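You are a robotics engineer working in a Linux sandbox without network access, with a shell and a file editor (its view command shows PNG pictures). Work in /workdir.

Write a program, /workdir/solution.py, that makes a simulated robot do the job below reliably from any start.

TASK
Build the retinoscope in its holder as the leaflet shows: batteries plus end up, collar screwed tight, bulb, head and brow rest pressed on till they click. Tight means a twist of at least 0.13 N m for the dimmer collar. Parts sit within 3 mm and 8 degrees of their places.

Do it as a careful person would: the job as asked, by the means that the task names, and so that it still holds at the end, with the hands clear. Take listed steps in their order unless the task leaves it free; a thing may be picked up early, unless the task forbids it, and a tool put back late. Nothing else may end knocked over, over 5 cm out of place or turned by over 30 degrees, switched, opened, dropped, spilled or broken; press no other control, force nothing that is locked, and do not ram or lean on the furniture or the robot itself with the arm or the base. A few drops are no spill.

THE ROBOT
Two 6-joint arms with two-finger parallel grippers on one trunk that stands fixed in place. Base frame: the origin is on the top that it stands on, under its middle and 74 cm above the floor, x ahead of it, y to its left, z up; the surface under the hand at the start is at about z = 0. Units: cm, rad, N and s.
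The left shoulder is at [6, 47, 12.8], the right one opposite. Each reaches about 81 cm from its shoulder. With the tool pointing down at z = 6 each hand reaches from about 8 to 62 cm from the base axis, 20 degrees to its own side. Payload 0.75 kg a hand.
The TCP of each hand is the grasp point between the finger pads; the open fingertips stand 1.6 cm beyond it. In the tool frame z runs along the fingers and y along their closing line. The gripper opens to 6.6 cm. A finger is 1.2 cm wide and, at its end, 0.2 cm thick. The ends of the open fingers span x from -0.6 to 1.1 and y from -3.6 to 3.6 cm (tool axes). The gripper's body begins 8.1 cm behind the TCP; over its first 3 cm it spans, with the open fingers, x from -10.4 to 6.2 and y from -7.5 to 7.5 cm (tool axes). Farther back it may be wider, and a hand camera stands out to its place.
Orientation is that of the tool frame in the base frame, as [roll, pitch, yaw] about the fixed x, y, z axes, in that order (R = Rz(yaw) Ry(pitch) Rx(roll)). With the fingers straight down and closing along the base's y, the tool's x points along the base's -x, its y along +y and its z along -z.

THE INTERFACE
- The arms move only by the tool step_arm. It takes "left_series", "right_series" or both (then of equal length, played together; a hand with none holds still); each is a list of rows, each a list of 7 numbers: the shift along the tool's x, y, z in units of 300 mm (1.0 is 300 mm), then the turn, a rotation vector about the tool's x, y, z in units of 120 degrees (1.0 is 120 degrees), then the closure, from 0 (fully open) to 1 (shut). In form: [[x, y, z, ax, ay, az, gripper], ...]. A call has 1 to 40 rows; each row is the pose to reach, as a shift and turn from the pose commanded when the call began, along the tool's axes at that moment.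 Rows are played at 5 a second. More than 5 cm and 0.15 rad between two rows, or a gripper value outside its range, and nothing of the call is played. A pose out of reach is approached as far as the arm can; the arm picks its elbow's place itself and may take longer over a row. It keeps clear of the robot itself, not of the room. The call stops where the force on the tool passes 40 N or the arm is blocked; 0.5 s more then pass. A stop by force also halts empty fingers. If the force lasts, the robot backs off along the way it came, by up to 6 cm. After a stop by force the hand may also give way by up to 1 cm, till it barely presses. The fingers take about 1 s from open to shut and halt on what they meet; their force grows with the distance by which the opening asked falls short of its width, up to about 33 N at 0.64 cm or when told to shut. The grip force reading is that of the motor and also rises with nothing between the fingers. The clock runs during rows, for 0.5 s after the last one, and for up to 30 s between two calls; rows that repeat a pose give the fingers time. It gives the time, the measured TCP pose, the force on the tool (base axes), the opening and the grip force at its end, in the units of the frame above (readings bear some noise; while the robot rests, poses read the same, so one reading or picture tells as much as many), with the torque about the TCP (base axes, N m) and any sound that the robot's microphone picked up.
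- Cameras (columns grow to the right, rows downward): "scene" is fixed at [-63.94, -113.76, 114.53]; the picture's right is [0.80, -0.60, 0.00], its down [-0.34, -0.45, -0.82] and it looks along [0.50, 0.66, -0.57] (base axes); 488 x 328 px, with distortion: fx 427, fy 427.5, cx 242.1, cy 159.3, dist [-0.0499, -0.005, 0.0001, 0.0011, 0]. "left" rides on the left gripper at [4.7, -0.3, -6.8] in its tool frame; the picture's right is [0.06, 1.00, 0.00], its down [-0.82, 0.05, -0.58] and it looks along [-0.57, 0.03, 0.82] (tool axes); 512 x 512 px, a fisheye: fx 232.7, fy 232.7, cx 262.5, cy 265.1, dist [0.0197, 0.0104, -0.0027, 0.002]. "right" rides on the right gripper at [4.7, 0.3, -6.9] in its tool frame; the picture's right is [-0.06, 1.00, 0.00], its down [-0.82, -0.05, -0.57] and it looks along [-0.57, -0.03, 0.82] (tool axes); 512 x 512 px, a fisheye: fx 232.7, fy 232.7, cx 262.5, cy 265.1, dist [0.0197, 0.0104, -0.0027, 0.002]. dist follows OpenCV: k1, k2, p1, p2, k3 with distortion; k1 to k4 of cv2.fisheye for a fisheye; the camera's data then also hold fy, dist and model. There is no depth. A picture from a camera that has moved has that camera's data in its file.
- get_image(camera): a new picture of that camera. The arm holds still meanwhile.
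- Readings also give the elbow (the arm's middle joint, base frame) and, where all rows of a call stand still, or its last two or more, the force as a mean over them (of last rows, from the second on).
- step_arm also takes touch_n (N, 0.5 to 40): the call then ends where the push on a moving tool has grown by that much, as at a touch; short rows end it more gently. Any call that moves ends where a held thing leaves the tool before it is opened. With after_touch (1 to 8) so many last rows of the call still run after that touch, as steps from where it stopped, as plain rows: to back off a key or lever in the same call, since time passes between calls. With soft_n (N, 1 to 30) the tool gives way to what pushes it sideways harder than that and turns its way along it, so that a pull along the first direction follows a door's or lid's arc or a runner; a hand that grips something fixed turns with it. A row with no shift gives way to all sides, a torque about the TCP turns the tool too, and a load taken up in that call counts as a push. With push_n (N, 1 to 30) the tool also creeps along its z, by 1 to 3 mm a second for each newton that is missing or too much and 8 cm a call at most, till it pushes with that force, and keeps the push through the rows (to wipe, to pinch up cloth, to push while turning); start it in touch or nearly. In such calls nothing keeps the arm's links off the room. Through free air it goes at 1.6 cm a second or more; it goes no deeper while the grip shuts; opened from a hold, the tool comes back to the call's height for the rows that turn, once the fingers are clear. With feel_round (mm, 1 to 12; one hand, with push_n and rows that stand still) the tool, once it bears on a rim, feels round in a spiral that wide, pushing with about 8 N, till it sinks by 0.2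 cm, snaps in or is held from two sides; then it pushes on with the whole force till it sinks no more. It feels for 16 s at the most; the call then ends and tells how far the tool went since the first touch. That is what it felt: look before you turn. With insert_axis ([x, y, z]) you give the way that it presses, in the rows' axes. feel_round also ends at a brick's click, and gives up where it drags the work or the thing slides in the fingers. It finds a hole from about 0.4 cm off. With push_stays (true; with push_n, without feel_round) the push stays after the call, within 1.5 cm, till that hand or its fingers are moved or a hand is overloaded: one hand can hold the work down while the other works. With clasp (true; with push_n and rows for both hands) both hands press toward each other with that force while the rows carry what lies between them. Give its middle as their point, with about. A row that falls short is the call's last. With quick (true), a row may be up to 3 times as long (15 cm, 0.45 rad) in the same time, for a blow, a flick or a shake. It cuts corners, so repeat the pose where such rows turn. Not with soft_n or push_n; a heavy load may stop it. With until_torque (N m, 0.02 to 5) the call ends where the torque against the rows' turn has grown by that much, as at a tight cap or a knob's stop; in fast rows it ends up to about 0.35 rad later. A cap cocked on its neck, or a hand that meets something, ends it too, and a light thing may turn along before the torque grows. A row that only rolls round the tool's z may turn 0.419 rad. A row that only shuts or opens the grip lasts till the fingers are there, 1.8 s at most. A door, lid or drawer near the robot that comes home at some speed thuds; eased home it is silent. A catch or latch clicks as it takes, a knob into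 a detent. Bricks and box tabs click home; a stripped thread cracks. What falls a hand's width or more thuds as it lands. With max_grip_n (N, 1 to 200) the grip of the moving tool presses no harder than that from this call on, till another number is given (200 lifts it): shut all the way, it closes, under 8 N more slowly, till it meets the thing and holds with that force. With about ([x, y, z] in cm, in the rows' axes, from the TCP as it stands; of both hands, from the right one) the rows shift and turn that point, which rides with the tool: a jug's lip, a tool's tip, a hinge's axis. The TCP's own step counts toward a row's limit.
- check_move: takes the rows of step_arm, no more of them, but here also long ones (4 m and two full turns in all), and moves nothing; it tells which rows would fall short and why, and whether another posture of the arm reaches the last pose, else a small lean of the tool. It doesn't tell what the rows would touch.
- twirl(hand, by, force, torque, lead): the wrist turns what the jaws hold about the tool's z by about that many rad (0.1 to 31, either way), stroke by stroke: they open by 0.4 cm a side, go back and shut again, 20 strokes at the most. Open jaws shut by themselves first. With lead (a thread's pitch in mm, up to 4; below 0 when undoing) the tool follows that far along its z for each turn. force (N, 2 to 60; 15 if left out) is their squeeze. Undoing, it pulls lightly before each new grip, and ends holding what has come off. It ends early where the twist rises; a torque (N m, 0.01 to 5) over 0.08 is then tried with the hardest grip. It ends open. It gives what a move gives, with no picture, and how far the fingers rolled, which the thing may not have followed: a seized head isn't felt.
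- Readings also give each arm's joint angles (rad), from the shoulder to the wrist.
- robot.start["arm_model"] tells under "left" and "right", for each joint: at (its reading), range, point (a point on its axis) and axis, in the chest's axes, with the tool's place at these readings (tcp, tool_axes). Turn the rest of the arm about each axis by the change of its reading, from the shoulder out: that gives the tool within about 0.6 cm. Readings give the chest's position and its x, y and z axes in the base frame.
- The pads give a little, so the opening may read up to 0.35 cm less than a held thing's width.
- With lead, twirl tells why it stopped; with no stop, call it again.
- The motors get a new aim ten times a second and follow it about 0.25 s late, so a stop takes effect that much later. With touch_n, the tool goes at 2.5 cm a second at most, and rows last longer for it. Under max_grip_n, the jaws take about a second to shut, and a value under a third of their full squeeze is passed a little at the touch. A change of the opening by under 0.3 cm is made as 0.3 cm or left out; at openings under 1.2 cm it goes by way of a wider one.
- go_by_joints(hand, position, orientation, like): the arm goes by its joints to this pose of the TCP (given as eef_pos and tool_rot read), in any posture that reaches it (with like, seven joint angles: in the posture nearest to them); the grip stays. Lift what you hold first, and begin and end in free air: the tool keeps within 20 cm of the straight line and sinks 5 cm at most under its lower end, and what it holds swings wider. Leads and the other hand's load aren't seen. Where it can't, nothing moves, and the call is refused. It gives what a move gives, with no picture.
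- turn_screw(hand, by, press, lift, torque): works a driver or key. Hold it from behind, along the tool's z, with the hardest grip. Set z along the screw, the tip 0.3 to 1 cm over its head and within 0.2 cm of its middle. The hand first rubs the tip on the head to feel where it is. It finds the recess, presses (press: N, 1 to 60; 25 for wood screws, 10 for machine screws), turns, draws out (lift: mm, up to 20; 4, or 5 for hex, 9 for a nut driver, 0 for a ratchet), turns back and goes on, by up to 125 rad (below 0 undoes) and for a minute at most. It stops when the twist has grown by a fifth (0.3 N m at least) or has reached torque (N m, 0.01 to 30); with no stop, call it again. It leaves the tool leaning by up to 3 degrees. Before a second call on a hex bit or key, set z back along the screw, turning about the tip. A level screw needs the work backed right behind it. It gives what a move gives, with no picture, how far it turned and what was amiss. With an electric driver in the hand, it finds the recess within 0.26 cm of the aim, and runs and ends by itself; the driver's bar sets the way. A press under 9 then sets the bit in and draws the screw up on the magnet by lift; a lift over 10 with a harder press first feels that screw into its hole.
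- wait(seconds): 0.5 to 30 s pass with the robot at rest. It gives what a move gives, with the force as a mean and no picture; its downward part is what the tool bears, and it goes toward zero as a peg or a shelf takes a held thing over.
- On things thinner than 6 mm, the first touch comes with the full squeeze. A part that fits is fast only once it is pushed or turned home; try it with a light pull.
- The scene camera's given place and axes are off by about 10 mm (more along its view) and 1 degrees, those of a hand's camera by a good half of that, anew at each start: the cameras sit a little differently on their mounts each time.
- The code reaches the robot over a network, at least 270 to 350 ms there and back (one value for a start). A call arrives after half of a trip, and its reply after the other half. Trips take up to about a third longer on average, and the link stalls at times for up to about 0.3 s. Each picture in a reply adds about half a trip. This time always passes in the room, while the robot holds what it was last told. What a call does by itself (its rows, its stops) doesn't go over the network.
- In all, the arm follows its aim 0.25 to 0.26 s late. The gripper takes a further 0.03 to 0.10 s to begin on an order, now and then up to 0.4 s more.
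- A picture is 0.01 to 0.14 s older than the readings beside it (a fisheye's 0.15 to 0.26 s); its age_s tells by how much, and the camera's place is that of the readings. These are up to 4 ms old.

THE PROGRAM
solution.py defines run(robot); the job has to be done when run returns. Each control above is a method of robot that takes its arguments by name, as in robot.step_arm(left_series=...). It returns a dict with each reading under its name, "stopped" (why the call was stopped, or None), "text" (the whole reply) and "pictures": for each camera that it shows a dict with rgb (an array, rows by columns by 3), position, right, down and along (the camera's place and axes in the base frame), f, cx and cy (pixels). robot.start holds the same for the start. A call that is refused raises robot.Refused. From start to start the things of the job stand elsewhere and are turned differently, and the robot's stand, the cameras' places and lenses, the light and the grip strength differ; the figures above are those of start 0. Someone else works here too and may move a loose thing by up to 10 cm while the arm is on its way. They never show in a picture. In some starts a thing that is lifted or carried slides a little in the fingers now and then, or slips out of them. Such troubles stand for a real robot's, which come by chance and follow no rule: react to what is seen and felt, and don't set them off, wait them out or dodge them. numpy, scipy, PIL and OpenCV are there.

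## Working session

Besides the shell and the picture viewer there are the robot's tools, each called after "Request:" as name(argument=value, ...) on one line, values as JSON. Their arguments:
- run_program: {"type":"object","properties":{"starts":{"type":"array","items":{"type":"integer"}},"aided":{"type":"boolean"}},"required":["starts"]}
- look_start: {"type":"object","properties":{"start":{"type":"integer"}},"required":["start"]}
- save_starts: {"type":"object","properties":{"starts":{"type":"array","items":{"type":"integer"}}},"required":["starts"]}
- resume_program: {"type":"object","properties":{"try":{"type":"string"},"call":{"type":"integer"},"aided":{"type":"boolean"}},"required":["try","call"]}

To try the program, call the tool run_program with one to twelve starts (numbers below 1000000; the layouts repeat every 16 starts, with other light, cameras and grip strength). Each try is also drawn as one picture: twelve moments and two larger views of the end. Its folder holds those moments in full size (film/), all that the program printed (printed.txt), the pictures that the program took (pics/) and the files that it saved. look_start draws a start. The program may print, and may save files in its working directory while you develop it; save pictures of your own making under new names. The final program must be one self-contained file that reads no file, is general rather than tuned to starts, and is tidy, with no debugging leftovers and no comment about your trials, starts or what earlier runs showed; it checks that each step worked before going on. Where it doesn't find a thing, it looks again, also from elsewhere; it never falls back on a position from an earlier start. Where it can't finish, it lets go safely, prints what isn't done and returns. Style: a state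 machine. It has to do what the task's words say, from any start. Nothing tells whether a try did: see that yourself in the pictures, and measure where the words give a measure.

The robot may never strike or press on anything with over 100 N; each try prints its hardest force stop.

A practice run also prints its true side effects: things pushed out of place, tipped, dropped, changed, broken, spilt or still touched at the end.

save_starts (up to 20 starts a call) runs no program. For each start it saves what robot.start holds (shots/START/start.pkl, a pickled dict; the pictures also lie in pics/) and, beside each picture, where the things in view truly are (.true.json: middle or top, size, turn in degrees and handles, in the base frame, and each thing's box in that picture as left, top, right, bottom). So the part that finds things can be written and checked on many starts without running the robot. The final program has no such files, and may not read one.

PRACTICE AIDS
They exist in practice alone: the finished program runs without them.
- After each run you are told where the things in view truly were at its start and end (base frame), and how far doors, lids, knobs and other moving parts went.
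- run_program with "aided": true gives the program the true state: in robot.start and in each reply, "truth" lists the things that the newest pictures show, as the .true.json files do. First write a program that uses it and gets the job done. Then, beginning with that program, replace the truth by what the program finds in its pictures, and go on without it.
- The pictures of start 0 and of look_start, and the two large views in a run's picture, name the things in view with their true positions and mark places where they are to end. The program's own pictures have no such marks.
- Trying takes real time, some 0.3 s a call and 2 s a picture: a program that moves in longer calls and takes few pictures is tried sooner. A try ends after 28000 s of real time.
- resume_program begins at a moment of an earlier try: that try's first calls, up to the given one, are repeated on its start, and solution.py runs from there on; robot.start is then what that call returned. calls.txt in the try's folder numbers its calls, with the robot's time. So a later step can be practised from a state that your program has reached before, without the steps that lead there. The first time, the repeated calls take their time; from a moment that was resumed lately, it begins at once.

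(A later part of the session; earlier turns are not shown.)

```bash
cd /workdir; cat src/g_job.py
```

```text
# ---------------------------------------------------------------- the job

ORDER = ('handle', 'battery', 'battery', 'collar', 'bulb', 'sleeve', 'head', 'brow rest')
# The height of a part's foot above the table: where it is let go, where it meets the rim, and where it is free.
SEATS = {'handle': (1.2, 3.4, 3.4), 'battery': (9.8, 12.0, 12.0), 'collar': (11.4, 12.0, 12.0), 'bulb': (13.1, 14.1, 14.1),
         'sleeve': (12.5, 14.1, 16.3), 'head': (14.2, 15.5, 16.3), 'brow rest': (20.45, 21.1, 21.1)}
# For a part that clicks: the height on it and the opening at which fingertips press it.
CLICKS = {'bulb': (2.4, 0.0), 'head': (6.8, 1.7), 'brow rest': (1.8, 1.7)}
# For a part that has a front: the height on it at which pads square it, and the degrees that it may be askew.
FRONTS = {'head': (6.6, 3), 'brow rest': (1.4, 5)}
TWISTS = (0, 0, 20, -20)    # degrees by which the handle's foot is turned for one try after the other
LEANS = (0, 8, -8, 16, -16, 25, -25)
COLLAR_TIGHT, BATTERY_TOP = 11.1, 11.7
TIGHT = 0.25            # N m as read, which leaves well over 0.13 N m beyond the wrist's friction
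FINGERTIP = np.array([0.36, 0, 1.6])
PATIENCE = 14           # setbacks with one part before the job is given up


class Job(Cell):
    """The state machine: each state does its work, checks it, and returns the next state."""

    def __init__(self, robot):
        super().__init__(robot)
        self.todo, self.unsure = list(ORDER), []
        self.part = self.leg = self.goal = None
        self.begin()

    @property
    def kind(self):
        return self.todo[0]

    @property
    def hand(self):
        return self.leg.hand

    @property
    def carrying(self):
        return any(hand.load for hand in self.hands)

    @property
    def clicked(self):
        return sum(hand.clicks for hand in self.hands) > 0

    def work(self):
        """Run the states till the job is done or has met too many setbacks; a held part gets some more tries."""
        state = self.search
        while state and self.setbacks < PATIENCE + 3 * self.carrying:
            try:
                state = state()
            except (Trouble, ValueError, self.robot.Refused) as trouble:
                state = self.setback(trouble, self.recover)

    def setback(self, why, state):
        print(f'{self.kind}: {why}')
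        self.setbacks += 1
        return state

    # States that find and fetch a part.

    def search(self):
        views = self.survey(stray=min(self.surveys, 1.5))
        self.surveys += 1
        if self.carrying:
            self.leg = self.choose_leg()
            return self.carry
        self.find_parts(views, self.todo)
        if any(b.kind == self.kind for b in self.loose):
            self.mounted = False
            return self.locate
        return self.setback('not seen on the table', self.check if self.mounted else self.search)

    def locate(self):
        candidates = [b for b in self.loose if b.kind == self.kind]
        if not candidates:
            return self.search
        if self.part not in candidates or self.setbacks > 2:
            self.part = candidates[self.setbacks // 3 % len(candidates)]
        before = self.part.centre
        views = self.inspect(self.part)
        if views is None:
            return self.setback('not where it was', self.search)
        if self.disturbed(views, self.loose):
            return self.setback('something else has been moved', self.search)
        if np.linalg.norm(self.part.centre - before) > 4:
            return self.setback('seen at another place', self.locate)
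        if self.kind == 'head' and self.part.lead < 0.15 and not self.setbacks:
            return self.setback('its lens does not show', self.locate)
        return self.pick

    def pick(self):
        part = self.part
        self.leg = self.choose_leg()
        hand, leg = self.hand, self.leg
        self.travel(hand, part.T @ leg.grasp @ pose([0, 0, -HOVER]))
        hand.grip(leg.width + leg.play)
        before = part.T
        view = self.look(hand)
        if self.refit(part, view) < 0.12 or gap(before, part.T)[0] > 1:
            part.T = before
            return self.setback('not where it was', self.check if self.mounted else self.locate)
        if self.disturbed([view], self.loose):
            return self.setback('something else has been moved', self.search)
        T = part.T @ leg.grasp
        if not hand.approach(T @ pose([0, 0, -0.8]), -T[:3, 2], [0, 0, 1.0], min(0.12, leg.play / 8)):
            raise Trouble('the fingers meet something on their way')
        hand.glide(T)
        if gap(hand.T, T)[0] > 0.4 and hand.force[2] < 12:
            hand.glide(T)
        if gap(hand.T, T)[0] > 0.6 or hand.force[2] > 20:
            raise Trouble('the fingers did not get round it')
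        hand.grip(0, rest=5)
        hand.load, hand.hold = part, self.pinched(inv(hand.T) @ part.T)
        self.hold_on()
        self.mounted = False
        lift = SEATS[self.kind][2] + 1.5 - part.T[2, 3] if part.T[2, 3] > 9 else 0
        hand.move(shifted(hand.T, 2.2 * EZ), 0.6, rest=0)
        hand.move(shifted(hand.T, max(2.0, lift - 2.2) * EZ), 1.2)
        return self.carry

    def carry(self):
        hand, part = self.hand, self.part
        for arrived in (False, True, True):
            self.hold_on()
            view = self.look_at_stack(hand) if arrived else self.look(hand)
            if share_of(part, [view]) < 0.06:
                raise Trouble('not seen between the fingers')
            if self.disturbed([view]):
                return self.setback('the holder has been moved', self.search)
            distance, twist = min(gap(inv(self.leg.grasp), T) for T in twins(part.kind, hand.hold, 72, self.leg.final))
            if distance > 0.35 or twist > 7:
                self.leg = self.choose_leg()
            elif arrived:
                break
            height = SEATS[self.kind][2] - SEATS[self.kind][0] + 2.0 if self.leg.final else 3.0
            self.travel(hand, shifted(self.leg.goal, height * EZ) @ self.leg.grasp)
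        return self.insert if self.leg.final else self.set_down

    def set_down(self):
        hand, part = self.hand, self.part
        goal = self.as_held(self.leg.goal)
        if hand.approach(shifted(goal, 0.5 * EZ) @ inv(hand.hold), EZ, hand.hold[:3, 3], 0.3):
            hand.glide(shifted(goal, -0.15 * EZ) @ inv(hand.hold), 0.15)
        self.release()
        part.T, self.regrasps = goal, self.regrasps + 1
        if self.regrasps < 3:
            return self.locate
        hand.shunned.append(goal @ inv(hand.hold))
        return self.setback('put down once more', self.locate)

    # States that put it in its place.

    def insert(self):
        hand, part = self.hand, self.part
        home, rim, free = SEATS[self.kind]
        deep = rim - min(0.9, 0.6 * (rim - home))
        self.goal = self.aimed(TWISTS[self.tries % len(TWISTS)] if self.kind == 'handle' else 0)
        way_free = hand.approach(self.tool_at(free + 0.5), EZ, hand.hold[:3, 3], 0.1)
        self.hold_on()
        self.mounted = True
        if way_free:
            self.feel_in(deep)
        self.lower(home, deep)
        if self.kind == 'handle':
            entered = self.height() < home + 0.8 and angle(part.axis, EZ) < 9
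        else:
            entered = self.clicked or self.height() < deep
        if not entered:
            return self.withdraw
        self.goal = shifted(part.T, (home - self.height()) * EZ)
        if self.kind == 'bulb':
            self.push_home(hand, hand.hold[:3, 3], 24)
        self.release()
        return self.check

    def withdraw(self):
        hand = self.hand
        hand.relax()
        hand.move(shifted(hand.T, (SEATS[self.kind][2] + 2 - self.height()) * EZ), 0.7)
        self.hold_on()
        self.mounted, self.tries = False, self.tries + 1
        return self.carry if self.tries % len(TWISTS) else self.setback('it does not go in', self.recover)

    def check(self):
        """See where the part has ended up on the instrument."""
        part, (home, rim, _) = self.part, SEATS[self.kind]
        self.loose += [part] * (part not in self.loose)
        part.T = self.goal
        views = self.look_round(part)
        if self.disturbed(views):
            return self.setback('the holder has been moved', self.search)
        if self.kind == 'battery' and not self.sticks_out(part, views):
            return self.count_batteries(views)
        if self.find_mounted(part, views) < 0.21:
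            return self.setback('not seen on the instrument', self.search)
        aside = np.linalg.norm(part.T[:2, 3] - self.holder.T[:2, 3])
        if self.kind == 'battery' or self.height() > home + 0.55 * (rim - home) or angle(part.axis, EZ) > 9 or aside > 0.7:
            return self.setback('not in its place', self.pick)
        if self.kind in TWO_FACED and not self.clicked and self.turns < 3:
            self.weigh_facing(part, views, 1)
            skew = angle(part.T[:3, 0] * [1, 1, 0], self.holder.T[:3, 0])
            if skew > FRONTS[self.kind][1]:
                self.turns += 1
                return self.straighten if skew < 25 else self.setback('it faces the wrong way', self.pick)
        if self.kind in CLICKS and not self.clicked:
            if self.presses < 4:
                return self.press
            self.unsure.append(self.kind)
        return self.screw if self.kind == 'collar' else self.advance

    def count_batteries(self, views):
        self.loose.remove(self.part)
        if self.battery_shows(views):
            self.todo = [kind for kind in self.todo if kind != 'battery']
        elif self.todo[1] == 'battery':
            self.todo.pop(0)
        else:
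            return self.setback('the handle is not full', self.search)
        return self.begin()

    def screw(self):
        collar = self.part
        hand, R = self.from_above(collar.T[:3, 3] + 1.2 * EZ, range(0, 360, 10), leans=(0,), roll=-1.7)
        self.travel(hand, pose(collar.T[:3, 3] + 7 * EZ, R))
        hand.grip(5.2)
        self.look_at_stack(hand, collar)
        T, tight = pose(collar.T[:3, 3] + 1.1 * EZ, R), False
        for stroke in range(12):
            if stroke == 0 or gap(hand.T, T)[0] > 0.25:
                hand.approach(T, EZ, np.zeros(3), 0.1)
            hand.grip(0, 8, rest=5)
            if abs(hand.width - 3.65) > 0.4:
                raise Trouble('the fingers missed the collar')
            tight = hand.roll(3.4, 0.15, until_torque=0.07)['stopped'] and self.wring(hand)
            hand.grip(5.2, rest=3)
            if tight:
                break
            hand.roll(hand.joints(T)[5] - hand.q[5], 0.4)
        hand.move(shifted(hand.T, 6 * EZ))
        if not tight:
            return self.setback('it does not get tight', self.pick)
        return self.advance

    def straighten(self):
        """Turn the part, while it is still loose, to the front by closing the pads on its faces."""
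        part, pads, height = self.part, FINGERTIP * EX, FRONTS[self.kind][0]
        headings = heading_of(self.holder.T[:3, 0]) + np.array([0, 180])
        hand, R = self.from_above(carry(part.T, height * EZ), headings, LEANS)
        self.travel(hand, pose(carry(part.T, (height + 6) * EZ) - R @ pads, R))
        hand.grip(4.2)
        self.look_at_stack(hand, part)
        hand.approach(pose(carry(part.T, height * EZ) - R @ pads, R), EZ, pads, 0.1)
        hand.grip(0, 8, rest=6)
        hand.grip(4.2, rest=3)
        hand.move(shifted(hand.T, 6 * EZ), 1.2)
        self.goal = pose(self.goal[:3, 3], self.holder.T[:3, :3])
        return self.check

    def press(self):
        part, (height, opening) = self.part, CLICKS[self.kind]
        headings = heading_of(part.T[:3, 1]) + np.arange(0, 360, 180 if part.kind in FOLDS else 15)
        hand, R = self.from_above(carry(part.T, height * EZ) + 1.6 * EZ, headings, LEANS)
        tip = FINGERTIP - 0.53 * EX * np.sign(np.round(R[2, 0], 2))

        def over(gap_left):
            return pose(carry(part.T, height * EZ) + gap_left * EZ - R @ tip, R)

        self.travel(hand, over(4.5))
        hand.grip(opening or 1.6)
        self.look_at_stack(hand, part)
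        hand.approach(over(0.4), EZ, tip)
        if not opening:
            hand.grip(0, 8, rest=4)
        hand.glide(over(-0.3), 0.15)
        self.push_home(hand, tip, 36, shove=self.presses > 0)
        self.presses += 1
        hand.relax()
        hand.grip(1.7)
        hand.move(shifted(hand.T, 4.5 * EZ), 0.8)
        return self.check if self.clicked else self.setback('no click', self.check)

    def advance(self):
        home = COLLAR_TIGHT if self.kind == 'collar' else SEATS[self.kind][0]
        self.part.T = shifted(self.part.T, (home - self.height()) * EZ)
        self.loose.remove(self.part)
        self.stack.append(self.part)
        self.todo.pop(0)
        return self.begin()

    def begin(self):
        self.setbacks = self.surveys = self.regrasps = self.tries = self.turns = self.presses = 0
        self.mounted = False    # whether the part was last known to be on the instrument
        for hand in self.hands:
            hand.clicks, hand.shunned = 0, []
        return self.locate if self.todo else None

    def recover(self):
        """Get the hands free: lay down what is still held, let go and draw back."""
        for hand in self.hands:
            hand.shunned.append(hand.T)
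            hand.relax()
            if hand.load and self.holds(hand):
                hand.move(shifted(hand.T, 3 * EZ), 0.8)
                leg = self.find_leg(direct=False)
                if leg and self.holds(hand):
                    self.leg, self.mounted = leg, False
                    self.travel(hand, shifted(leg.goal, 3 * EZ) @ leg.grasp)
                    return self.set_down
            self.let_go(hand)
        return self.check if self.mounted else self.search

    def leave(self):
        """Let go, take the hands away, and tell what is not done."""
        for hand in sorted(self.hands, key=lambda hand: not hand.load):
            try:
                self.let_go(hand)
                self.travel(hand, PARKS[hand.name])
                hand.grip(OPEN)
            except (Trouble, self.robot.Refused) as trouble:
                print(trouble)
        undone = self.todo + [f'the click of the {kind}' for kind in self.unsure]
        print('Not done: ' + ', '.join(undone) if undone else 'The retinoscope is built.')

    # What the states share.

    def disturbed(self, views, parts=()):
        """Whether the holder or one of these parts has left its place; surveys that keep finding them there are believed."""
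        parts = [b for b in parts if b is not self.part and self.surveys < 2]
        return self.missing(views, parts + [self.holder] * (self.surveys < 4))

    def find_leg(self, direct):
        home, _, free = SEATS[self.kind]
        goal = pose([*self.holder.T[:2, 3], home], about(EZ, heading_of(self.holder.T[:3, 0])))
        return plan(self.hands, self.part, twins(self.kind, goal), free - home, self.without(self.part), direct)

    def choose_leg(self):
        """The next leg; the handle goes to its seat only from standing, when its six sides show well."""
        leg = self.find_leg(self.kind != 'handle' or (self.leg.final if self.carrying else self.part.axis[2] > 0.98))
        if leg is None:
            raise Trouble('no way to take it')
        if self.kind == 'sleeve' and leg.goal[2, 2] < -0.9:
            self.part.T, leg.goal, leg.grasp = self.part.T @ UPENDED, leg.goal @ UPENDED, UPENDED @ leg.grasp
            leg.hand.hold = inv(leg.hand.T) @ self.part.T
        return leg

    def pinched(self, hold):
        """The part's pose in the tool, once the pads have centred it and turned it square to them."""
        part = self.part
        if part.kind in TWO_FACED or abs(hold[1, 2]) > 0.7:
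            normal = max([*hold[:3, :3].T, *-hold[:3, :3].T], key=lambda n: n[1])
            R = swing(normal, EY)
        else:
            R = swing(hold[:3, 2], hold[:3, 2] * [1, 0, 1])
        hold = turned(hold, R, FINGERTIP / 2)
        return shifted(hold, -EY * carry(hold, part.middle)[1])

    def holds(self, hand):
        return -0.5 < hand.width - self.leg.width < 0.35

    def hold_on(self):
        if not self.holds(self.hand):
            raise Trouble('not held as it should be')

    def as_held(self, goal):
        """The goal, turned about its axis so that the hand comes to it as planned."""
        if self.kind in TWO_FACED:
            return goal
        tool = (goal @ self.leg.grasp)[:3, :3]
        return min(twins(self.kind, goal, 360, self.leg.final),
                   key=lambda T: abs(T[:3, :3] @ self.hand.hold[:3, :3].T - tool).sum())

    def aimed(self, twist):
        """The goal on the axis of the instrument as last seen."""
        goal = self.as_held(self.leg.goal)
        R = about(EZ, twist) @ goal[:3, :3]
        if self.kind == 'brow rest':
            R = about(EZ, wrap(heading_of(self.stack[-1].T[:3, 0] + self.holder.T[:3, 0]) - heading_of(R[:, 0]))) @ R
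        return self.aimed_at(R)

    def aimed_at(self, R):
        if not self.stack:
            return pose([*self.holder.T[:2, 3], SEATS['handle'][0]], R)
        return pose(carry(self.stack[0].T, (SEATS[self.kind][0] - SEATS['handle'][0]) * EZ), R)

    def height(self):
        """How high the part's foot is, measured from the handle's foot once that is in its seat."""
        return self.part.T[2, 3] - (self.stack[0].T[2, 3] - SEATS['handle'][0] if self.stack else 0)

    def tool_at(self, height, aside=0 * EZ):
        """The tool's pose that has the held part over its goal with its foot at that height."""
        return shifted(self.goal, (height - SEATS[self.kind][0]) * EZ + aside) @ inv(self.hand.hold)

    def feel_in(self, deep):
        """Lower the held part past the rim; while it stays above deep, twist and slide it about on the rim."""
        hand, (_, rim, free) = self.hand, SEATS[self.kind]
        if free > rim:
            hand.glide(self.tool_at(rim + 0.4), 0.3)
        hand.glide(self.tool_at(rim - 0.7), 0.15)
        for k, radius in enumerate((0, 0, 0.1, 0.1, 0.15, 0.2) + (0.15, 0.25) * (self.kind != 'handle')):
            if self.height() < deep or self.clicked or not self.holds(hand):
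                break
            aside = radius * about(EZ, 137 * (k + self.tries)) @ EX
            hand.wiggle(self.tool_at(rim, aside), hand.hold[:3, 3], 4 if self.kind == 'brow rest' else 9)

    def lower(self, home, deep):
        """Once the held part has entered, lower it to its seat with the head's lens to the front; end with a look at it."""
        hand, part = self.hand, self.part
        for turn_number in range(3):
            sink = self.height() - home + 0.2 if home + 0.3 + 0.3 * turn_number < self.height() < deep else 0
            skew = wrap(heading_of(self.goal[:3, 0]) - heading_of(part.T[:3, 0])) * (self.kind == 'head' and self.height() < deep)
            if sink or abs(skew) > 1.5:
                hand.glide(turned(shifted(hand.T, -sink * EZ), about(EZ, skew), part.T[:3, 3]), 0.25)
            elif turn_number:
                break
            self.hold_on()
            self.look_at_stack(hand, lean=1.5)

    def upright_stack(self, parts, lean):
        """Stand the parts on the holder's axis; tells the belief that they may lean a little as one."""
        rise = self.part.T[2, 3] - self.height()
        for part in parts:
            part.T = pose([*self.holder.T[:2, 3], part.T[2, 3] - rise], swing(part.axis, EZ) @ part.T[:3, :3])
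        return [loose(parts, (0.02, 0.02, 0.12), (lean, lean, 1), parts[0].T[:3, 3])] if parts else []

    def look_at_stack(self, hand, top=None, lean=0.6):
        """Look at the instrument; top is a part that sits on it."""
        parts = self.stack + [top] * bool(top)
        return self.look(hand, parts[::-1], self.upright_stack(parts, lean))

    def find_mounted(self, part, views):
        """Fit the part to the views, at or above its goal; tells the share of its edges that show."""
        scene, tries, (home, _, free) = self.scene, [], SEATS[part.kind]
        beliefs = self.upright_stack(self.stack, 0.6)
        if beliefs:
            fit(views, self.stack, scene, beliefs)
        goal = self.aimed_at(swing(self.goal[:3, 2], EZ) @ self.goal[:3, :3])
        for rise in np.arange(-1.8 * (part.kind == 'battery'), free - home + 1, 0.3):
            part.T = shifted(goal, rise * EZ)
            tries.append((sum(promise(view, part, scene, 4) for view in views), part.T))
        part.T = max(tries, key=lambda t: t[0])[1]
        return support(fit(views, [part], scene, [loose([part], 0.25, 4)], (8, 4, 2)))[1]

    def sticks_out(self, battery, views):
        """Whether a battery's colours show above the handle."""
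        others = self.without(battery)
        poses = np.array([pose([*self.holder.T[:2, 3], z]) for z in np.arange(8.2, 12.1, 0.4)])
        gains, pixels = Search('battery', [Evidence(view, others) for view in views], others).scores(poses)
        return (gains / (pixels + 50)).max() > 0.35

    def battery_shows(self, views):
        """Whether a battery's bright top fills the handle's mouth."""
        points = layer(np.vstack([circle(r) for r in (0.4, 0.6, 0.8)]) + self.holder.T[:2, 3], BATTERY_TOP)
        return min(np.percentile(view.sample(view.rgb, view.project(points)[None]).mean(-1), 30) for view in views) > 60

    def from_above(self, point, headings, leans, roll=None):
        """The hand and the axes of its tool that come down on the point with most ease."""
        options = []
        for hand, heading, lean in itertools.product(self.hands, headings, leans):
            T = pose(point, tool_axes(heading, lean))
            cost = hand.strain(T) + hand.strain(shifted(T, 5 * EZ)) + abs(lean) / 6
            options.append((cost + (0 if roll is None else 3 * abs(hand.solve(T)[5] - roll)), hand, T))
        for cost, hand, T in sorted(options, key=lambda option: option[0]):
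            if np.isfinite(cost) and self.free(hand, shifted(T, 6 * EZ), 1.5):
                return hand, T[:3, :3]
        raise Trouble('no hand reaches it from above')

    def wring(self, hand):
        """Turn on with the hardest grip, in small steps; tells whether the twist got to be tight."""
        hand.grip(0, rest=5)
        twists = [0]
        for _ in range(30):
            hand.roll(0.02, 0.02)
            twists.append(hand.torque[2])
            if np.mean(twists[-2:]) > TIGHT:
                return True
        return False

    def push_home(self, hand, point, most, shove=False):
        """Push that point of the tool down the holder's axis, ever harder, till it clicks or slides; then ease off."""
        R, height = hand.T[:3, :3], carry(hand.T, point)[2]
        for _ in range(16):
            now = carry(hand.T, point)
            if self.clicked or now[2] < height - 0.8:
                break
            T = turned(hand.T, turn(0.6 * turn_vector(R @ hand.T[:3, :3].T)), now)
            T = shifted(T, 0.6 * (self.holder.T[:3, 3] - now) * [1, 1, 0])
            if hand.force[2] > most:
                if shove:
                    hand.bear(T, point, 18, rows=2)
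                break
            if hand.bear(T, point, 4)['stopped']:
                break
        hand.relax(0.5)

    def release(self):
        """Open, and rise till the fingertips are above the part."""
        hand, part = self.hand, self.part
        hand.relax(0.5 if self.clicked else 1)
        hand.load = None
        hand.grip(hand.width + self.leg.play + 0.2, rest=3)
        rise = carry(part.T, part.corners)[:, 2].max() - carry(hand.T, FINGERTIP)[2] + 2.0
        hand.move(shifted(hand.T, 1.5 * EZ), 0.7, rest=0)
        hand.move(shifted(hand.T, max(rise - 1.5, 2.5) * EZ), 1.5)

    def let_go(self, hand):
        """Open the fingers and rise, if they may be around something; what they hold is first lowered till it touches."""
        if hand.load and self.holds(hand):
            for _ in range(40):
                if hand.force[2] > BEARING or carry(hand.load.T, hand.load.corners)[:, 2].min() < 0.1:
                    break
                hand.glide(shifted(hand.T, -0.6 * EZ), 0.3, rest=1)
            hand.relax()
        if hand.T[2, 3] < 12 or hand.load or hand.closure > 0:
            hand.load = None
            hand.grip(min(hand.width + 1.2, OPEN), rest=3)
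            hand.move(shifted(hand.T, 5 * EZ), 0.8)


def run(robot):
    job = Job(robot)
    job.work()
    job.leave()
```

```bash
cd /workdir; cat src/f_cell.py; bash dev/tr.sh 036
```

```text
# ---------------------------------------------------------------- the workplace

PARKS = {'left': pose([26, 30, 24], tool_axes(-45)), 'right': pose([27, -36, 24], tool_axes(30))}
COARSE_FINGER = np.vstack([s.skin(1.2) for s in FINGERS[1]])
RAISE_ARM = np.array([0, -1, 0, 0, 0.6, 0])
SIGHTLINE = unit([-0.27, 0, 1])
# Views that together cover the table between the arms: the point looked at, the heading, the lean and the distance.
OVERVIEWS = {'left': [(22, 8, -50, 15, 28), (18, 4, -115, 20, 30), (24, -4, -80, 25, 32)],
             'right': [(24, -8, 60, 15, 30), (14, -4, 100, 15, 31), (8, -18, 140, 5, 29), (14, -22, 20, 5, 29),
                       (12, -22, -60, -5, 28)]}
CONSPICUOUS = ('sleeve', 'battery', 'head', 'collar', 'handle', 'bulb', 'brow rest')
SEEMS_FARTHER = 0.14    # cm by which blurred edges put a held part too far from the camera
SLIDES = (0.3, 0.6, 0.9, 1.3, 1.7, 2.2, 2.7, 3.2)       # cm by which a held part is looked for lower in the fingers
DRIFT = np.diag(np.r_[[0] * 9, [0.0015] * 3, [0.04] * 3, [0] * 7] ** 2)


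class Trouble(Exception):
    """A step did not work."""


def share_of(body, views):
    """The share of the body's edges that these views showed in place."""
    return support([g for view in views for g in view.edges if g.body is body])[1]


def overlap(a, b):
    return min(a.distance(b.centre[None])[0], b.distance(a.centre[None])[0]) < 0.3


class Cell:
    """The two hands, the things that are known to be around, and moves that keep clear of them."""

    def __init__(self, robot):
        self.robot = robot
        self.hands = [Hand(robot, 'left'), Hand(robot, 'right')]
        self.fixtures = [Body('mast', pose()), Body('backdrop', pose())]
        self.fixtures += [Body('pedestal', pose(hand.shoulder * [1, 1, 0])) for hand in self.hands]
        self.board = self.holder = None
        self.loose, self.stack = [], []
        self.unseen = 12.0      # the height up to which there may be things that are not known
        self.rng = np.random.default_rng(0)

    @property
    def marks(self):
        return [b for b in (self.board, self.holder) if b]

    @property
    def scene(self):
        return self.fixtures + self.marks + self.loose + self.stack

    def without(self, part):
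        return [b for b in self.scene if b is not part]

    def other(self, hand):
        return self.hands[hand is self.hands[0]]

    def rooms(self, hand, path, alone=False):
        """Along a path, how far the hand, its load and its arm stay from each kind of hindrance."""
        tools = np.array([hand.true(hand.chain(q)[2], q) for q in path])
        points = [finger_points([hand.width], COARSE_FINGER)[0], BULK_SKIN]
        points += [carry(hand.hold, hand.load.corners[::3])] if hand.load else []
        arms, others = np.array([arm_points(hand, q) for q in path]), self.without(hand.load)
        far = self.other(hand)
        far = np.vstack([arm_points(far, far.q), carry(far.T, np.vstack([BULK_CORNERS, np.zeros(3)]))])
        near = np.concatenate([arms, spread(tools, np.vstack([BULK_CORNERS, np.zeros(3)]))], 1)
        apart = np.linalg.norm(near[:, :, None] - far, axis=-1).min((1, 2)) - 6 + 99 * alone
        points = spread(tools, np.vstack(points))
        return tools, np.array([room_for(points, others), room_for(arms[:, 3:], others, 7) - 3.5, apart,
                                3 * (own_room(tools, arms) - 3.3), points[..., 2].min(1) - self.unseen])

    def route(self, hand, q):
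        """A path of joint angles to q that keeps clear of things: a lift at both ends, bent further where it has to be."""
        low, high = np.maximum(hand.limits[:, 0] + 0.1, [-9, -9, 0.5, -9, 0.3, -9]), hand.limits[:, 1] - 0.1

        def trial(vias):
            stops = [hand.q, *np.clip(np.reshape(vias, (-1, 6)), low, high), q]
            path = [p for a, b in zip(stops, stops[1:]) for p in hand.sweep(a, b)]
            tools, rooms = self.rooms(hand, [hand.q] + path)
            ends = [rooms[:, [k]] - 0.3 + 0.25 * np.linalg.norm(tools[:, :3, 3] - tools[k, :3, 3], axis=1) for k in (0, -1)]
            lack = np.maximum(np.minimum(np.minimum(*ends), 2.5) - rooms, 0)
            safe = (rooms[:4] > np.minimum(rooms[:4, [0, -1]].min(1, keepdims=True) - 0.3, 1.0)).all()
            return (lack * (1 + lack)).sum() + 3 * (not safe), safe, path

        tries = []
        for lifts in sorted(itertools.product((0, 0.12, 0.3, 0.55), repeat=2), key=sum):
            vias = [end + lift * RAISE_ARM for end, lift in zip((hand.q, q), lifts)]
            lack, safe, path = trial([via for via, lift in zip(vias, lifts) if lift])
            if not lack:
                return path
            tries.append((lack, safe, path, np.array([vias[0], np.mean(vias, axis=0), vias[1]])))
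        best = min(tries, key=lambda t: t[0])
        for _ in range(250):
            change = self.rng.normal(0, [0.2, 0.15, 0.2, 0.3, 0.25, 0.5], (3, 6)) * self.rng.choice([0.25, 0.6, 1.5])
            vias = best[3] + change * (self.rng.random((3, 1)) < 0.5) * (self.rng.random(6) < 0.6)
            best = min(best, (*trial(vias), vias), key=lambda t: t[0])
            if best[0] < 0.3:
                break
        if not best[1]:
            raise Trouble(f'no free way for the {hand.name} hand')
        return best[2]

    def travel(self, hand, T):
        far = self.other(hand)
        if gap(far.T, PARKS[far.name])[0] > 3 and gap(T, PARKS[hand.name])[0] > 3:
            self.travel(far, PARKS[far.name])
        hand.shunned.append(T)
        stopped = hand.follow(self.route(hand, hand.joints(T)))['stopped']
        if stopped or gap(hand.T, T)[0] > 1.5:
            raise Trouble(stopped or f'the {hand.name} hand did not get to its place')
        hand.shunned.pop()

    def shoot(self, hand):
        view = hand.view(hand.picture())
        far = self.other(hand)
        view.blockers += [Body('palm', far.T, PALM + [LENS_BLOCK])]
        view.blockers += [Body('palm', finger.T, finger.solids) for finger in fingers_at(far.T, far.width)]
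        return view

    def look(self, hand, bodies=(), beliefs=()):
        """Take a picture, and correct the arm's errors, its load's place and the beliefs about the bodies by it."""
        view, load, beliefs = self.shoot(hand), hand.load, list(beliefs)
        if load:
            load.T = shifted(load.T, SEEMS_FARTHER * unit(load.centre - view.centre))
            beliefs.append(self.find_load(view))
        loads = [load] * bool(load)
        arm = Belief(hand.doubt + DRIFT).link([view] + view.blockers[:2] + loads, hand.T[:3, 3], view.basis)
        slid = loose([self.board], (0.04, 0.04, 1e-3), (0.01, 0.01, 0.2))
        view.edges = fit([view], loads + list(bodies) + self.marks, self.scene, [arm, slid] + beliefs)
        hand.flaws, hand.doubt = hand.flaws + arm.moved, arm.doubt
        if load:
            hand.hold = inv(hand.true(hand.reading, hand.q)) @ shifted(load.T, SEEMS_FARTHER * unit(view.centre - load.centre))
        hand.update()
        return view

    def find_load(self, view):
        """Put the held part where the view shows it, should it have slid or turned between the pads."""
        hand, scene = view.hand, self.scene
        part, R, pads = hand.load, hand.T[:3, :3], carry(hand.T, [0.33, 0, 0.8])
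        before, between = part.T, carry(hand.T, block((0, 0.33, 0.66), (0,), (-0.5, 0.3, 0.9, 1.4)))
        swings = 2 if part.kind == 'handle' else 1

        def pinched(shift, tilt):
            spread = np.diag(np.r_[shift, 0.03, shift, np.radians([0.4, tilt, 0.5])] ** 2)
            return Belief(spread).link([part], pads, np.kron(np.eye(2), R))

        def settled(T):
            """How likely the pose next to T is: the farther the part would have slid, the more it has to show."""
            part.T = T
            found, share = support(fit([view], [part], scene, [pinched(0.15, 3)]))
            slide = np.linalg.norm(carry(part.T @ inv(before), pads) - pads) + gap(before, part.T)[1] / 20 / swings
            return np.log1p(found * share) - min(0.6 * slide, 1.0), share, part.T

        odds, share, _ = settled(before)
        tries = []
        if share < 0.42:
            along, down = part.axis * np.sign(-part.axis[2]), unit(R[2, 1] * R[:, 1] - EZ)
            slides = [d * way for way in (along, down) for d in SLIDES] + [0 * EZ, -0.35 * along, -0.7 * along]
            for slide, pivot in itertools.product(slides, 8 * np.arange(-2 * swings, 2 * swings + 1)):
                part.T = turned(shifted(before, slide), about(R[:, 1], pivot), pads)
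                if part.distance(between).min() < 0:
                    tries.append((promise(view, part, scene, 5), part.T))
        tries = [settled(T) for _, T in sorted(tries, key=lambda t: -t[0])[:4]]
        part.T = max([(odds + 0.2, share, before)] + tries, key=lambda t: t[0])[2]
        return pinched(0.12, 2.5)

    def gaze(self, hand, point, heading, lean, distance):
        """The tool's pose from which the camera sees the point, clear of the fingers."""
        R = tool_axes(heading, lean)
        return pose(point - R @ (distance * SIGHTLINE + hand.mount[:3, 3]), R)

    def free(self, hand, T, room=2.2):
        return np.isfinite(hand.strain(T)) and self.rooms(hand, [hand.joints(T)], alone=True)[1].min() > room

    def survey(self, stray):
        """Look over the table with each empty hand, from places that stray so far from the usual ones."""
        self.unseen, views = 12.0, []
        for hand in [hand for hand in self.hands if not hand.load]:
            for overview in OVERVIEWS[hand.name]:
                x, y, heading, lean, distance = overview + self.rng.normal(size=5) * stray * [5, 6, 20, 6, 0]
                places = (self.gaze(hand, np.array([x, y, 0]), heading, lean, distance + more) for more in range(0, 16, 3))
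                T = next((T for T in places if self.free(hand, T)), None)
                if T is not None:
                    self.travel(hand, T)
                    hand.grip(OPEN)
                    views.append(self.shoot(hand))
            if hand.mount is hand.nominal:
                hand.grip(3.0)
                hand.mount = find_mount([view for view in views if view.hand is hand] + [self.shoot(hand)], hand.nominal)
                hand.grip(OPEN)
        if not (self.holder and self.find_marks(views, afresh=False) or self.find_marks(views, afresh=True)):
            raise Trouble('the board and the holder are not both seen')
        self.fixtures[1], self.unseen = find_leaflet(views), 6.0
        return views

    def find_marks(self, views, afresh):
        """Fit the board, the holder and the arms' errors to the views; tells whether both things show."""
        arms = [Belief(hand.doubt + DRIFT) for hand in self.hands]
        for view in views:
            view.T, view.blockers[:2] = view.tool @ view.hand.mount, fingers_at(view.tool, view.width)
            arms[self.hands.index(view.hand)].link([view] + view.blockers[:2], view.tool[:3, 3], view.basis)

        def level(mark):
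            return loose([mark], (1.5, 1.5, 1e-3), (0.01, 0.01, 8))

        def together(reaches):
            return support(fit(views, marks, self.fixtures + marks, arms + [level(b) for b in marks], reaches))[0]

        if afresh:
            evidence = [Evidence(view, self.fixtures) for view in views]
            marks = [Body(kind, next(Search(kind, evidence, []).rough()), SHAPES[kind][:count])
                     for kind, count in (('board', 1), ('holder', 2))]
            together((32, 24, 16, 10, 6, 4))
            boards = [Body('board', marks[0].T @ pose(R=about(EZ, yaw))) for yaw in range(0, 360, 90)]
            marks[0] = max(boards, key=lambda b: np.prod(support(fit(views, [b], self.fixtures + [b], [level(b)], (5, 3)))))
            holders = []
            for yaw in (0, 90):
                marks[1] = Body('holder', marks[1].T @ pose(R=about(EZ, yaw)))
                holders.append((together((16, 10, 6, 4, 3)), marks[1]))
            marks[1] = max(holders, key=lambda h: h[0])[1]
        else:
            marks = [Body(mark.kind, mark.T) for mark in self.marks]
        together((16, 10, 6, 4))
        shakes = [loose([view] + view.blockers[:2], 0.04, 0.1, view.tool[:3, 3]) for view in views]
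        groups = fit(views, marks, self.fixtures + marks, arms + shakes + [level(b) for b in marks], (5, 3, 2))
        if min(support([g for g in groups if g.body is mark])[1] for mark in marks) < (0.2 if afresh else 0.3):
            return False
        if afresh and label_side(marks[1], views) < 0:
            marks[1].T = marks[1].T @ pose(R=about(EZ, 180))
        for hand, arm in zip(self.hands, arms):
            hand.flaws, hand.doubt = hand.flaws + arm.moved, arm.doubt
            hand.update()
        for part in self.stack:
            part.T = marks[1].T @ inv(self.holder.T) @ part.T
        self.board, self.holder = marks
        return True

    def find_parts(self, views, kinds):
        """Find these loose parts; a doubtful one waits till the plain ones no longer confuse the search."""
        self.loose, kinds = [], list(kinds)
        evidence = [Evidence(view, self.scene) for view in views]
        for least in (0.33, 0.22, 0.12):
            for kind in sorted(kinds, key=CONSPICUOUS.index):
                part = Search(kind, evidence, self.scene).best()
                rivals = [b for b in self.loose if overlap(b, part)]
                if part.share < least or not part.shows(0.05, -0.05) or any(b.merit > part.merit for b in rivals):
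                    continue
                kinds.remove(kind)
                self.loose = [b for b in self.loose if b not in rivals] + [part]
                kinds += [b.kind for b in rivals]
                if rivals:
                    evidence = [Evidence(view, self.scene) for view in views]
                for e in evidence:
                    e.add(part)

    def viewpoints(self, part):
        """A hand and two of its poses that show the part well from different sides."""
        options, points, others = [], carry(part.T, part.corners[::5]), self.without(part)
        for hand in self.hands:
            places = []
            for heading in range(0, 360, 24):
                for lean in (25, 10, -5):
                    for distance in (17, 21, 26):
                        T = self.gaze(hand, part.centre, heading, lean, distance + 0.3 * part.radius)
                        if self.free(hand, T):
                            way = points + np.linspace(0.05, 0.6, 12)[:, None, None] * (carry(T, hand.mount[:3, 3]) - points)
                            hidden = (room_for(np.swapaxes(way, 0, 1), others, 0.5) < 0).mean()
                            cost = hand.strain(T) + 4 * hidden + (25 - lean) / 30 + (distance - 17) / 8
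                            x, y, _ = abs(bearing(part, carry(T, hand.mount[:3, 3])))
                            cost += 12 * max(0.36 - x, 0) * (part.kind == 'brow rest')
                            places.append((cost, heading, max(0.62 - y, 0) * (part.kind == 'head'), T))
                            break
            parked = gap(hand.T, PARKS[hand.name])[0] < 3
            for pair in itertools.combinations(places, 2):
                costs, headings, sideways, poses = zip(*pair)
                apart = min(abs(wrap(headings[0] - headings[1])), 130)
                options.append((sum(costs) + 0.3 * parked + 4 * (1 - apart / 130) ** 2 + 15 * min(sideways), hand, poses))
        if not options:
            raise Trouble(f'the {part.kind} cannot be looked at')
        _, hand, places = min(options, key=lambda option: option[0])
        return hand, sorted(places, key=lambda T: abs(hand.joints(T) - hand.q).max())

    def look_round(self, part):
        """Two close views of the part's place."""
        hand, places = self.viewpoints(part)
        views = []
        for T in places:
            self.travel(hand, T)
            hand.grip(OPEN)
            views.append(self.look(hand))
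        return views

    def inspect(self, part):
        """Find the part anew from close by; it may have been moved."""
        views, others = self.look_round(part), self.without(part)
        found = Search(part.kind, [Evidence(view, others) for view in views], others).best(part.T)
        if found.share < 0.19 or not found.shows(0.1, 0.02):
            return None
        before, part.T = part.T, found.T
        if part.kind in TWO_FACED:
            T = Drawing(part, views, others).find_tab() if part.kind == 'brow rest' else part.T
            part.T = T if T[:3, 0] @ before[:3, 0] > 0 else T @ END_FOR_END
            distance, twist = gap(part.T, before)
            part.lead *= distance < 1.5 and twist < 30
            self.weigh_facing(part, views, 0.5)
        return views

    def weigh_facing(self, part, views, weight):
        """Add what the views tell about the side of the head's lens or the brow rest's round end, and believe the sum."""
        lead = sum((lens_lead if part.kind == 'head' else end_lead)(part, view, self.without(part)) for view in views)
        lead = part.lead + weight * lead
        part.T, part.lead = part.T @ END_FOR_END if lead < 0 else part.T, min(abs(lead), 0.4)

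    def refit(self, part, view):
        """Correct a resting part's pose by one more view; tells the share of its edges that show."""
        tries, before = [], part.T
        for reaches in ((3, 2), (8, 4, 2)):
            part.T = before
            groups = fit([view], [part], self.scene, [loose([part], (0.25, 0.25, 0.02), (0.5, 0.5, 4))], reaches)
            tries.append((support(groups)[1], part.T))
        share, part.T = max(tries, key=lambda t: t[0])
        return share

    def missing(self, views, parts):
        """Those of the parts that the views should show well and do not."""
        gone = []
        for part in parts:
            twin = Body(part.kind, part.T)
            groups = fit(views, [twin], self.without(part) + [twin], [loose([twin], 0.25, 3)], (6, 3))
            if support(groups)[1] < 0.12 and sum(g.weights.sum() for g in groups) > 30:
                gone.append(part)
        return gone
036_start1011: sea.ha HA ~ chk loc.ba pic.ba car.ba [! not held as it should be] rec.ba sea.ba BA ~ chk BA ~ chk CO ~ chk scr.co BU-stage BU chk pre.bu <snap> chk SL ~ chk HE ~ chk pre.he <snap> chk loc.br [! not where it was] sea.br BR chk pre.br <snap> chk The retinoscope is built. END t1408 

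036_start1013: sea.ha HA ~ chk BA ~ chk BA ~ chk CO ~ chk scr.co BU ~ <snap> chk SL ~ chk HE ~ chk pre.he <snap> chk BR chk pre.br <snap> chk The retinoscope is built. END t1086 

036_start1014: sea.ha HA-stage HA ~ chk BA ~ chk BA ~ chk CO ~ chk scr.co BU chk pre.bu <snap> chk SL ~ chk HE ~ chk pre.he <snap> chk BR chk pre.br <snap> chk The retinoscope is built. END t1342 

036_start1015: sea.ha HA-stage HA ~ chk BA ~ chk BA ~ chk CO chk scr.co BU <snap> chk SL ~ chk HE ~ chk pre.he <snap> chk BR-stage BR chk pre.br <snap> chk The retinoscope is built. END t1384 
```

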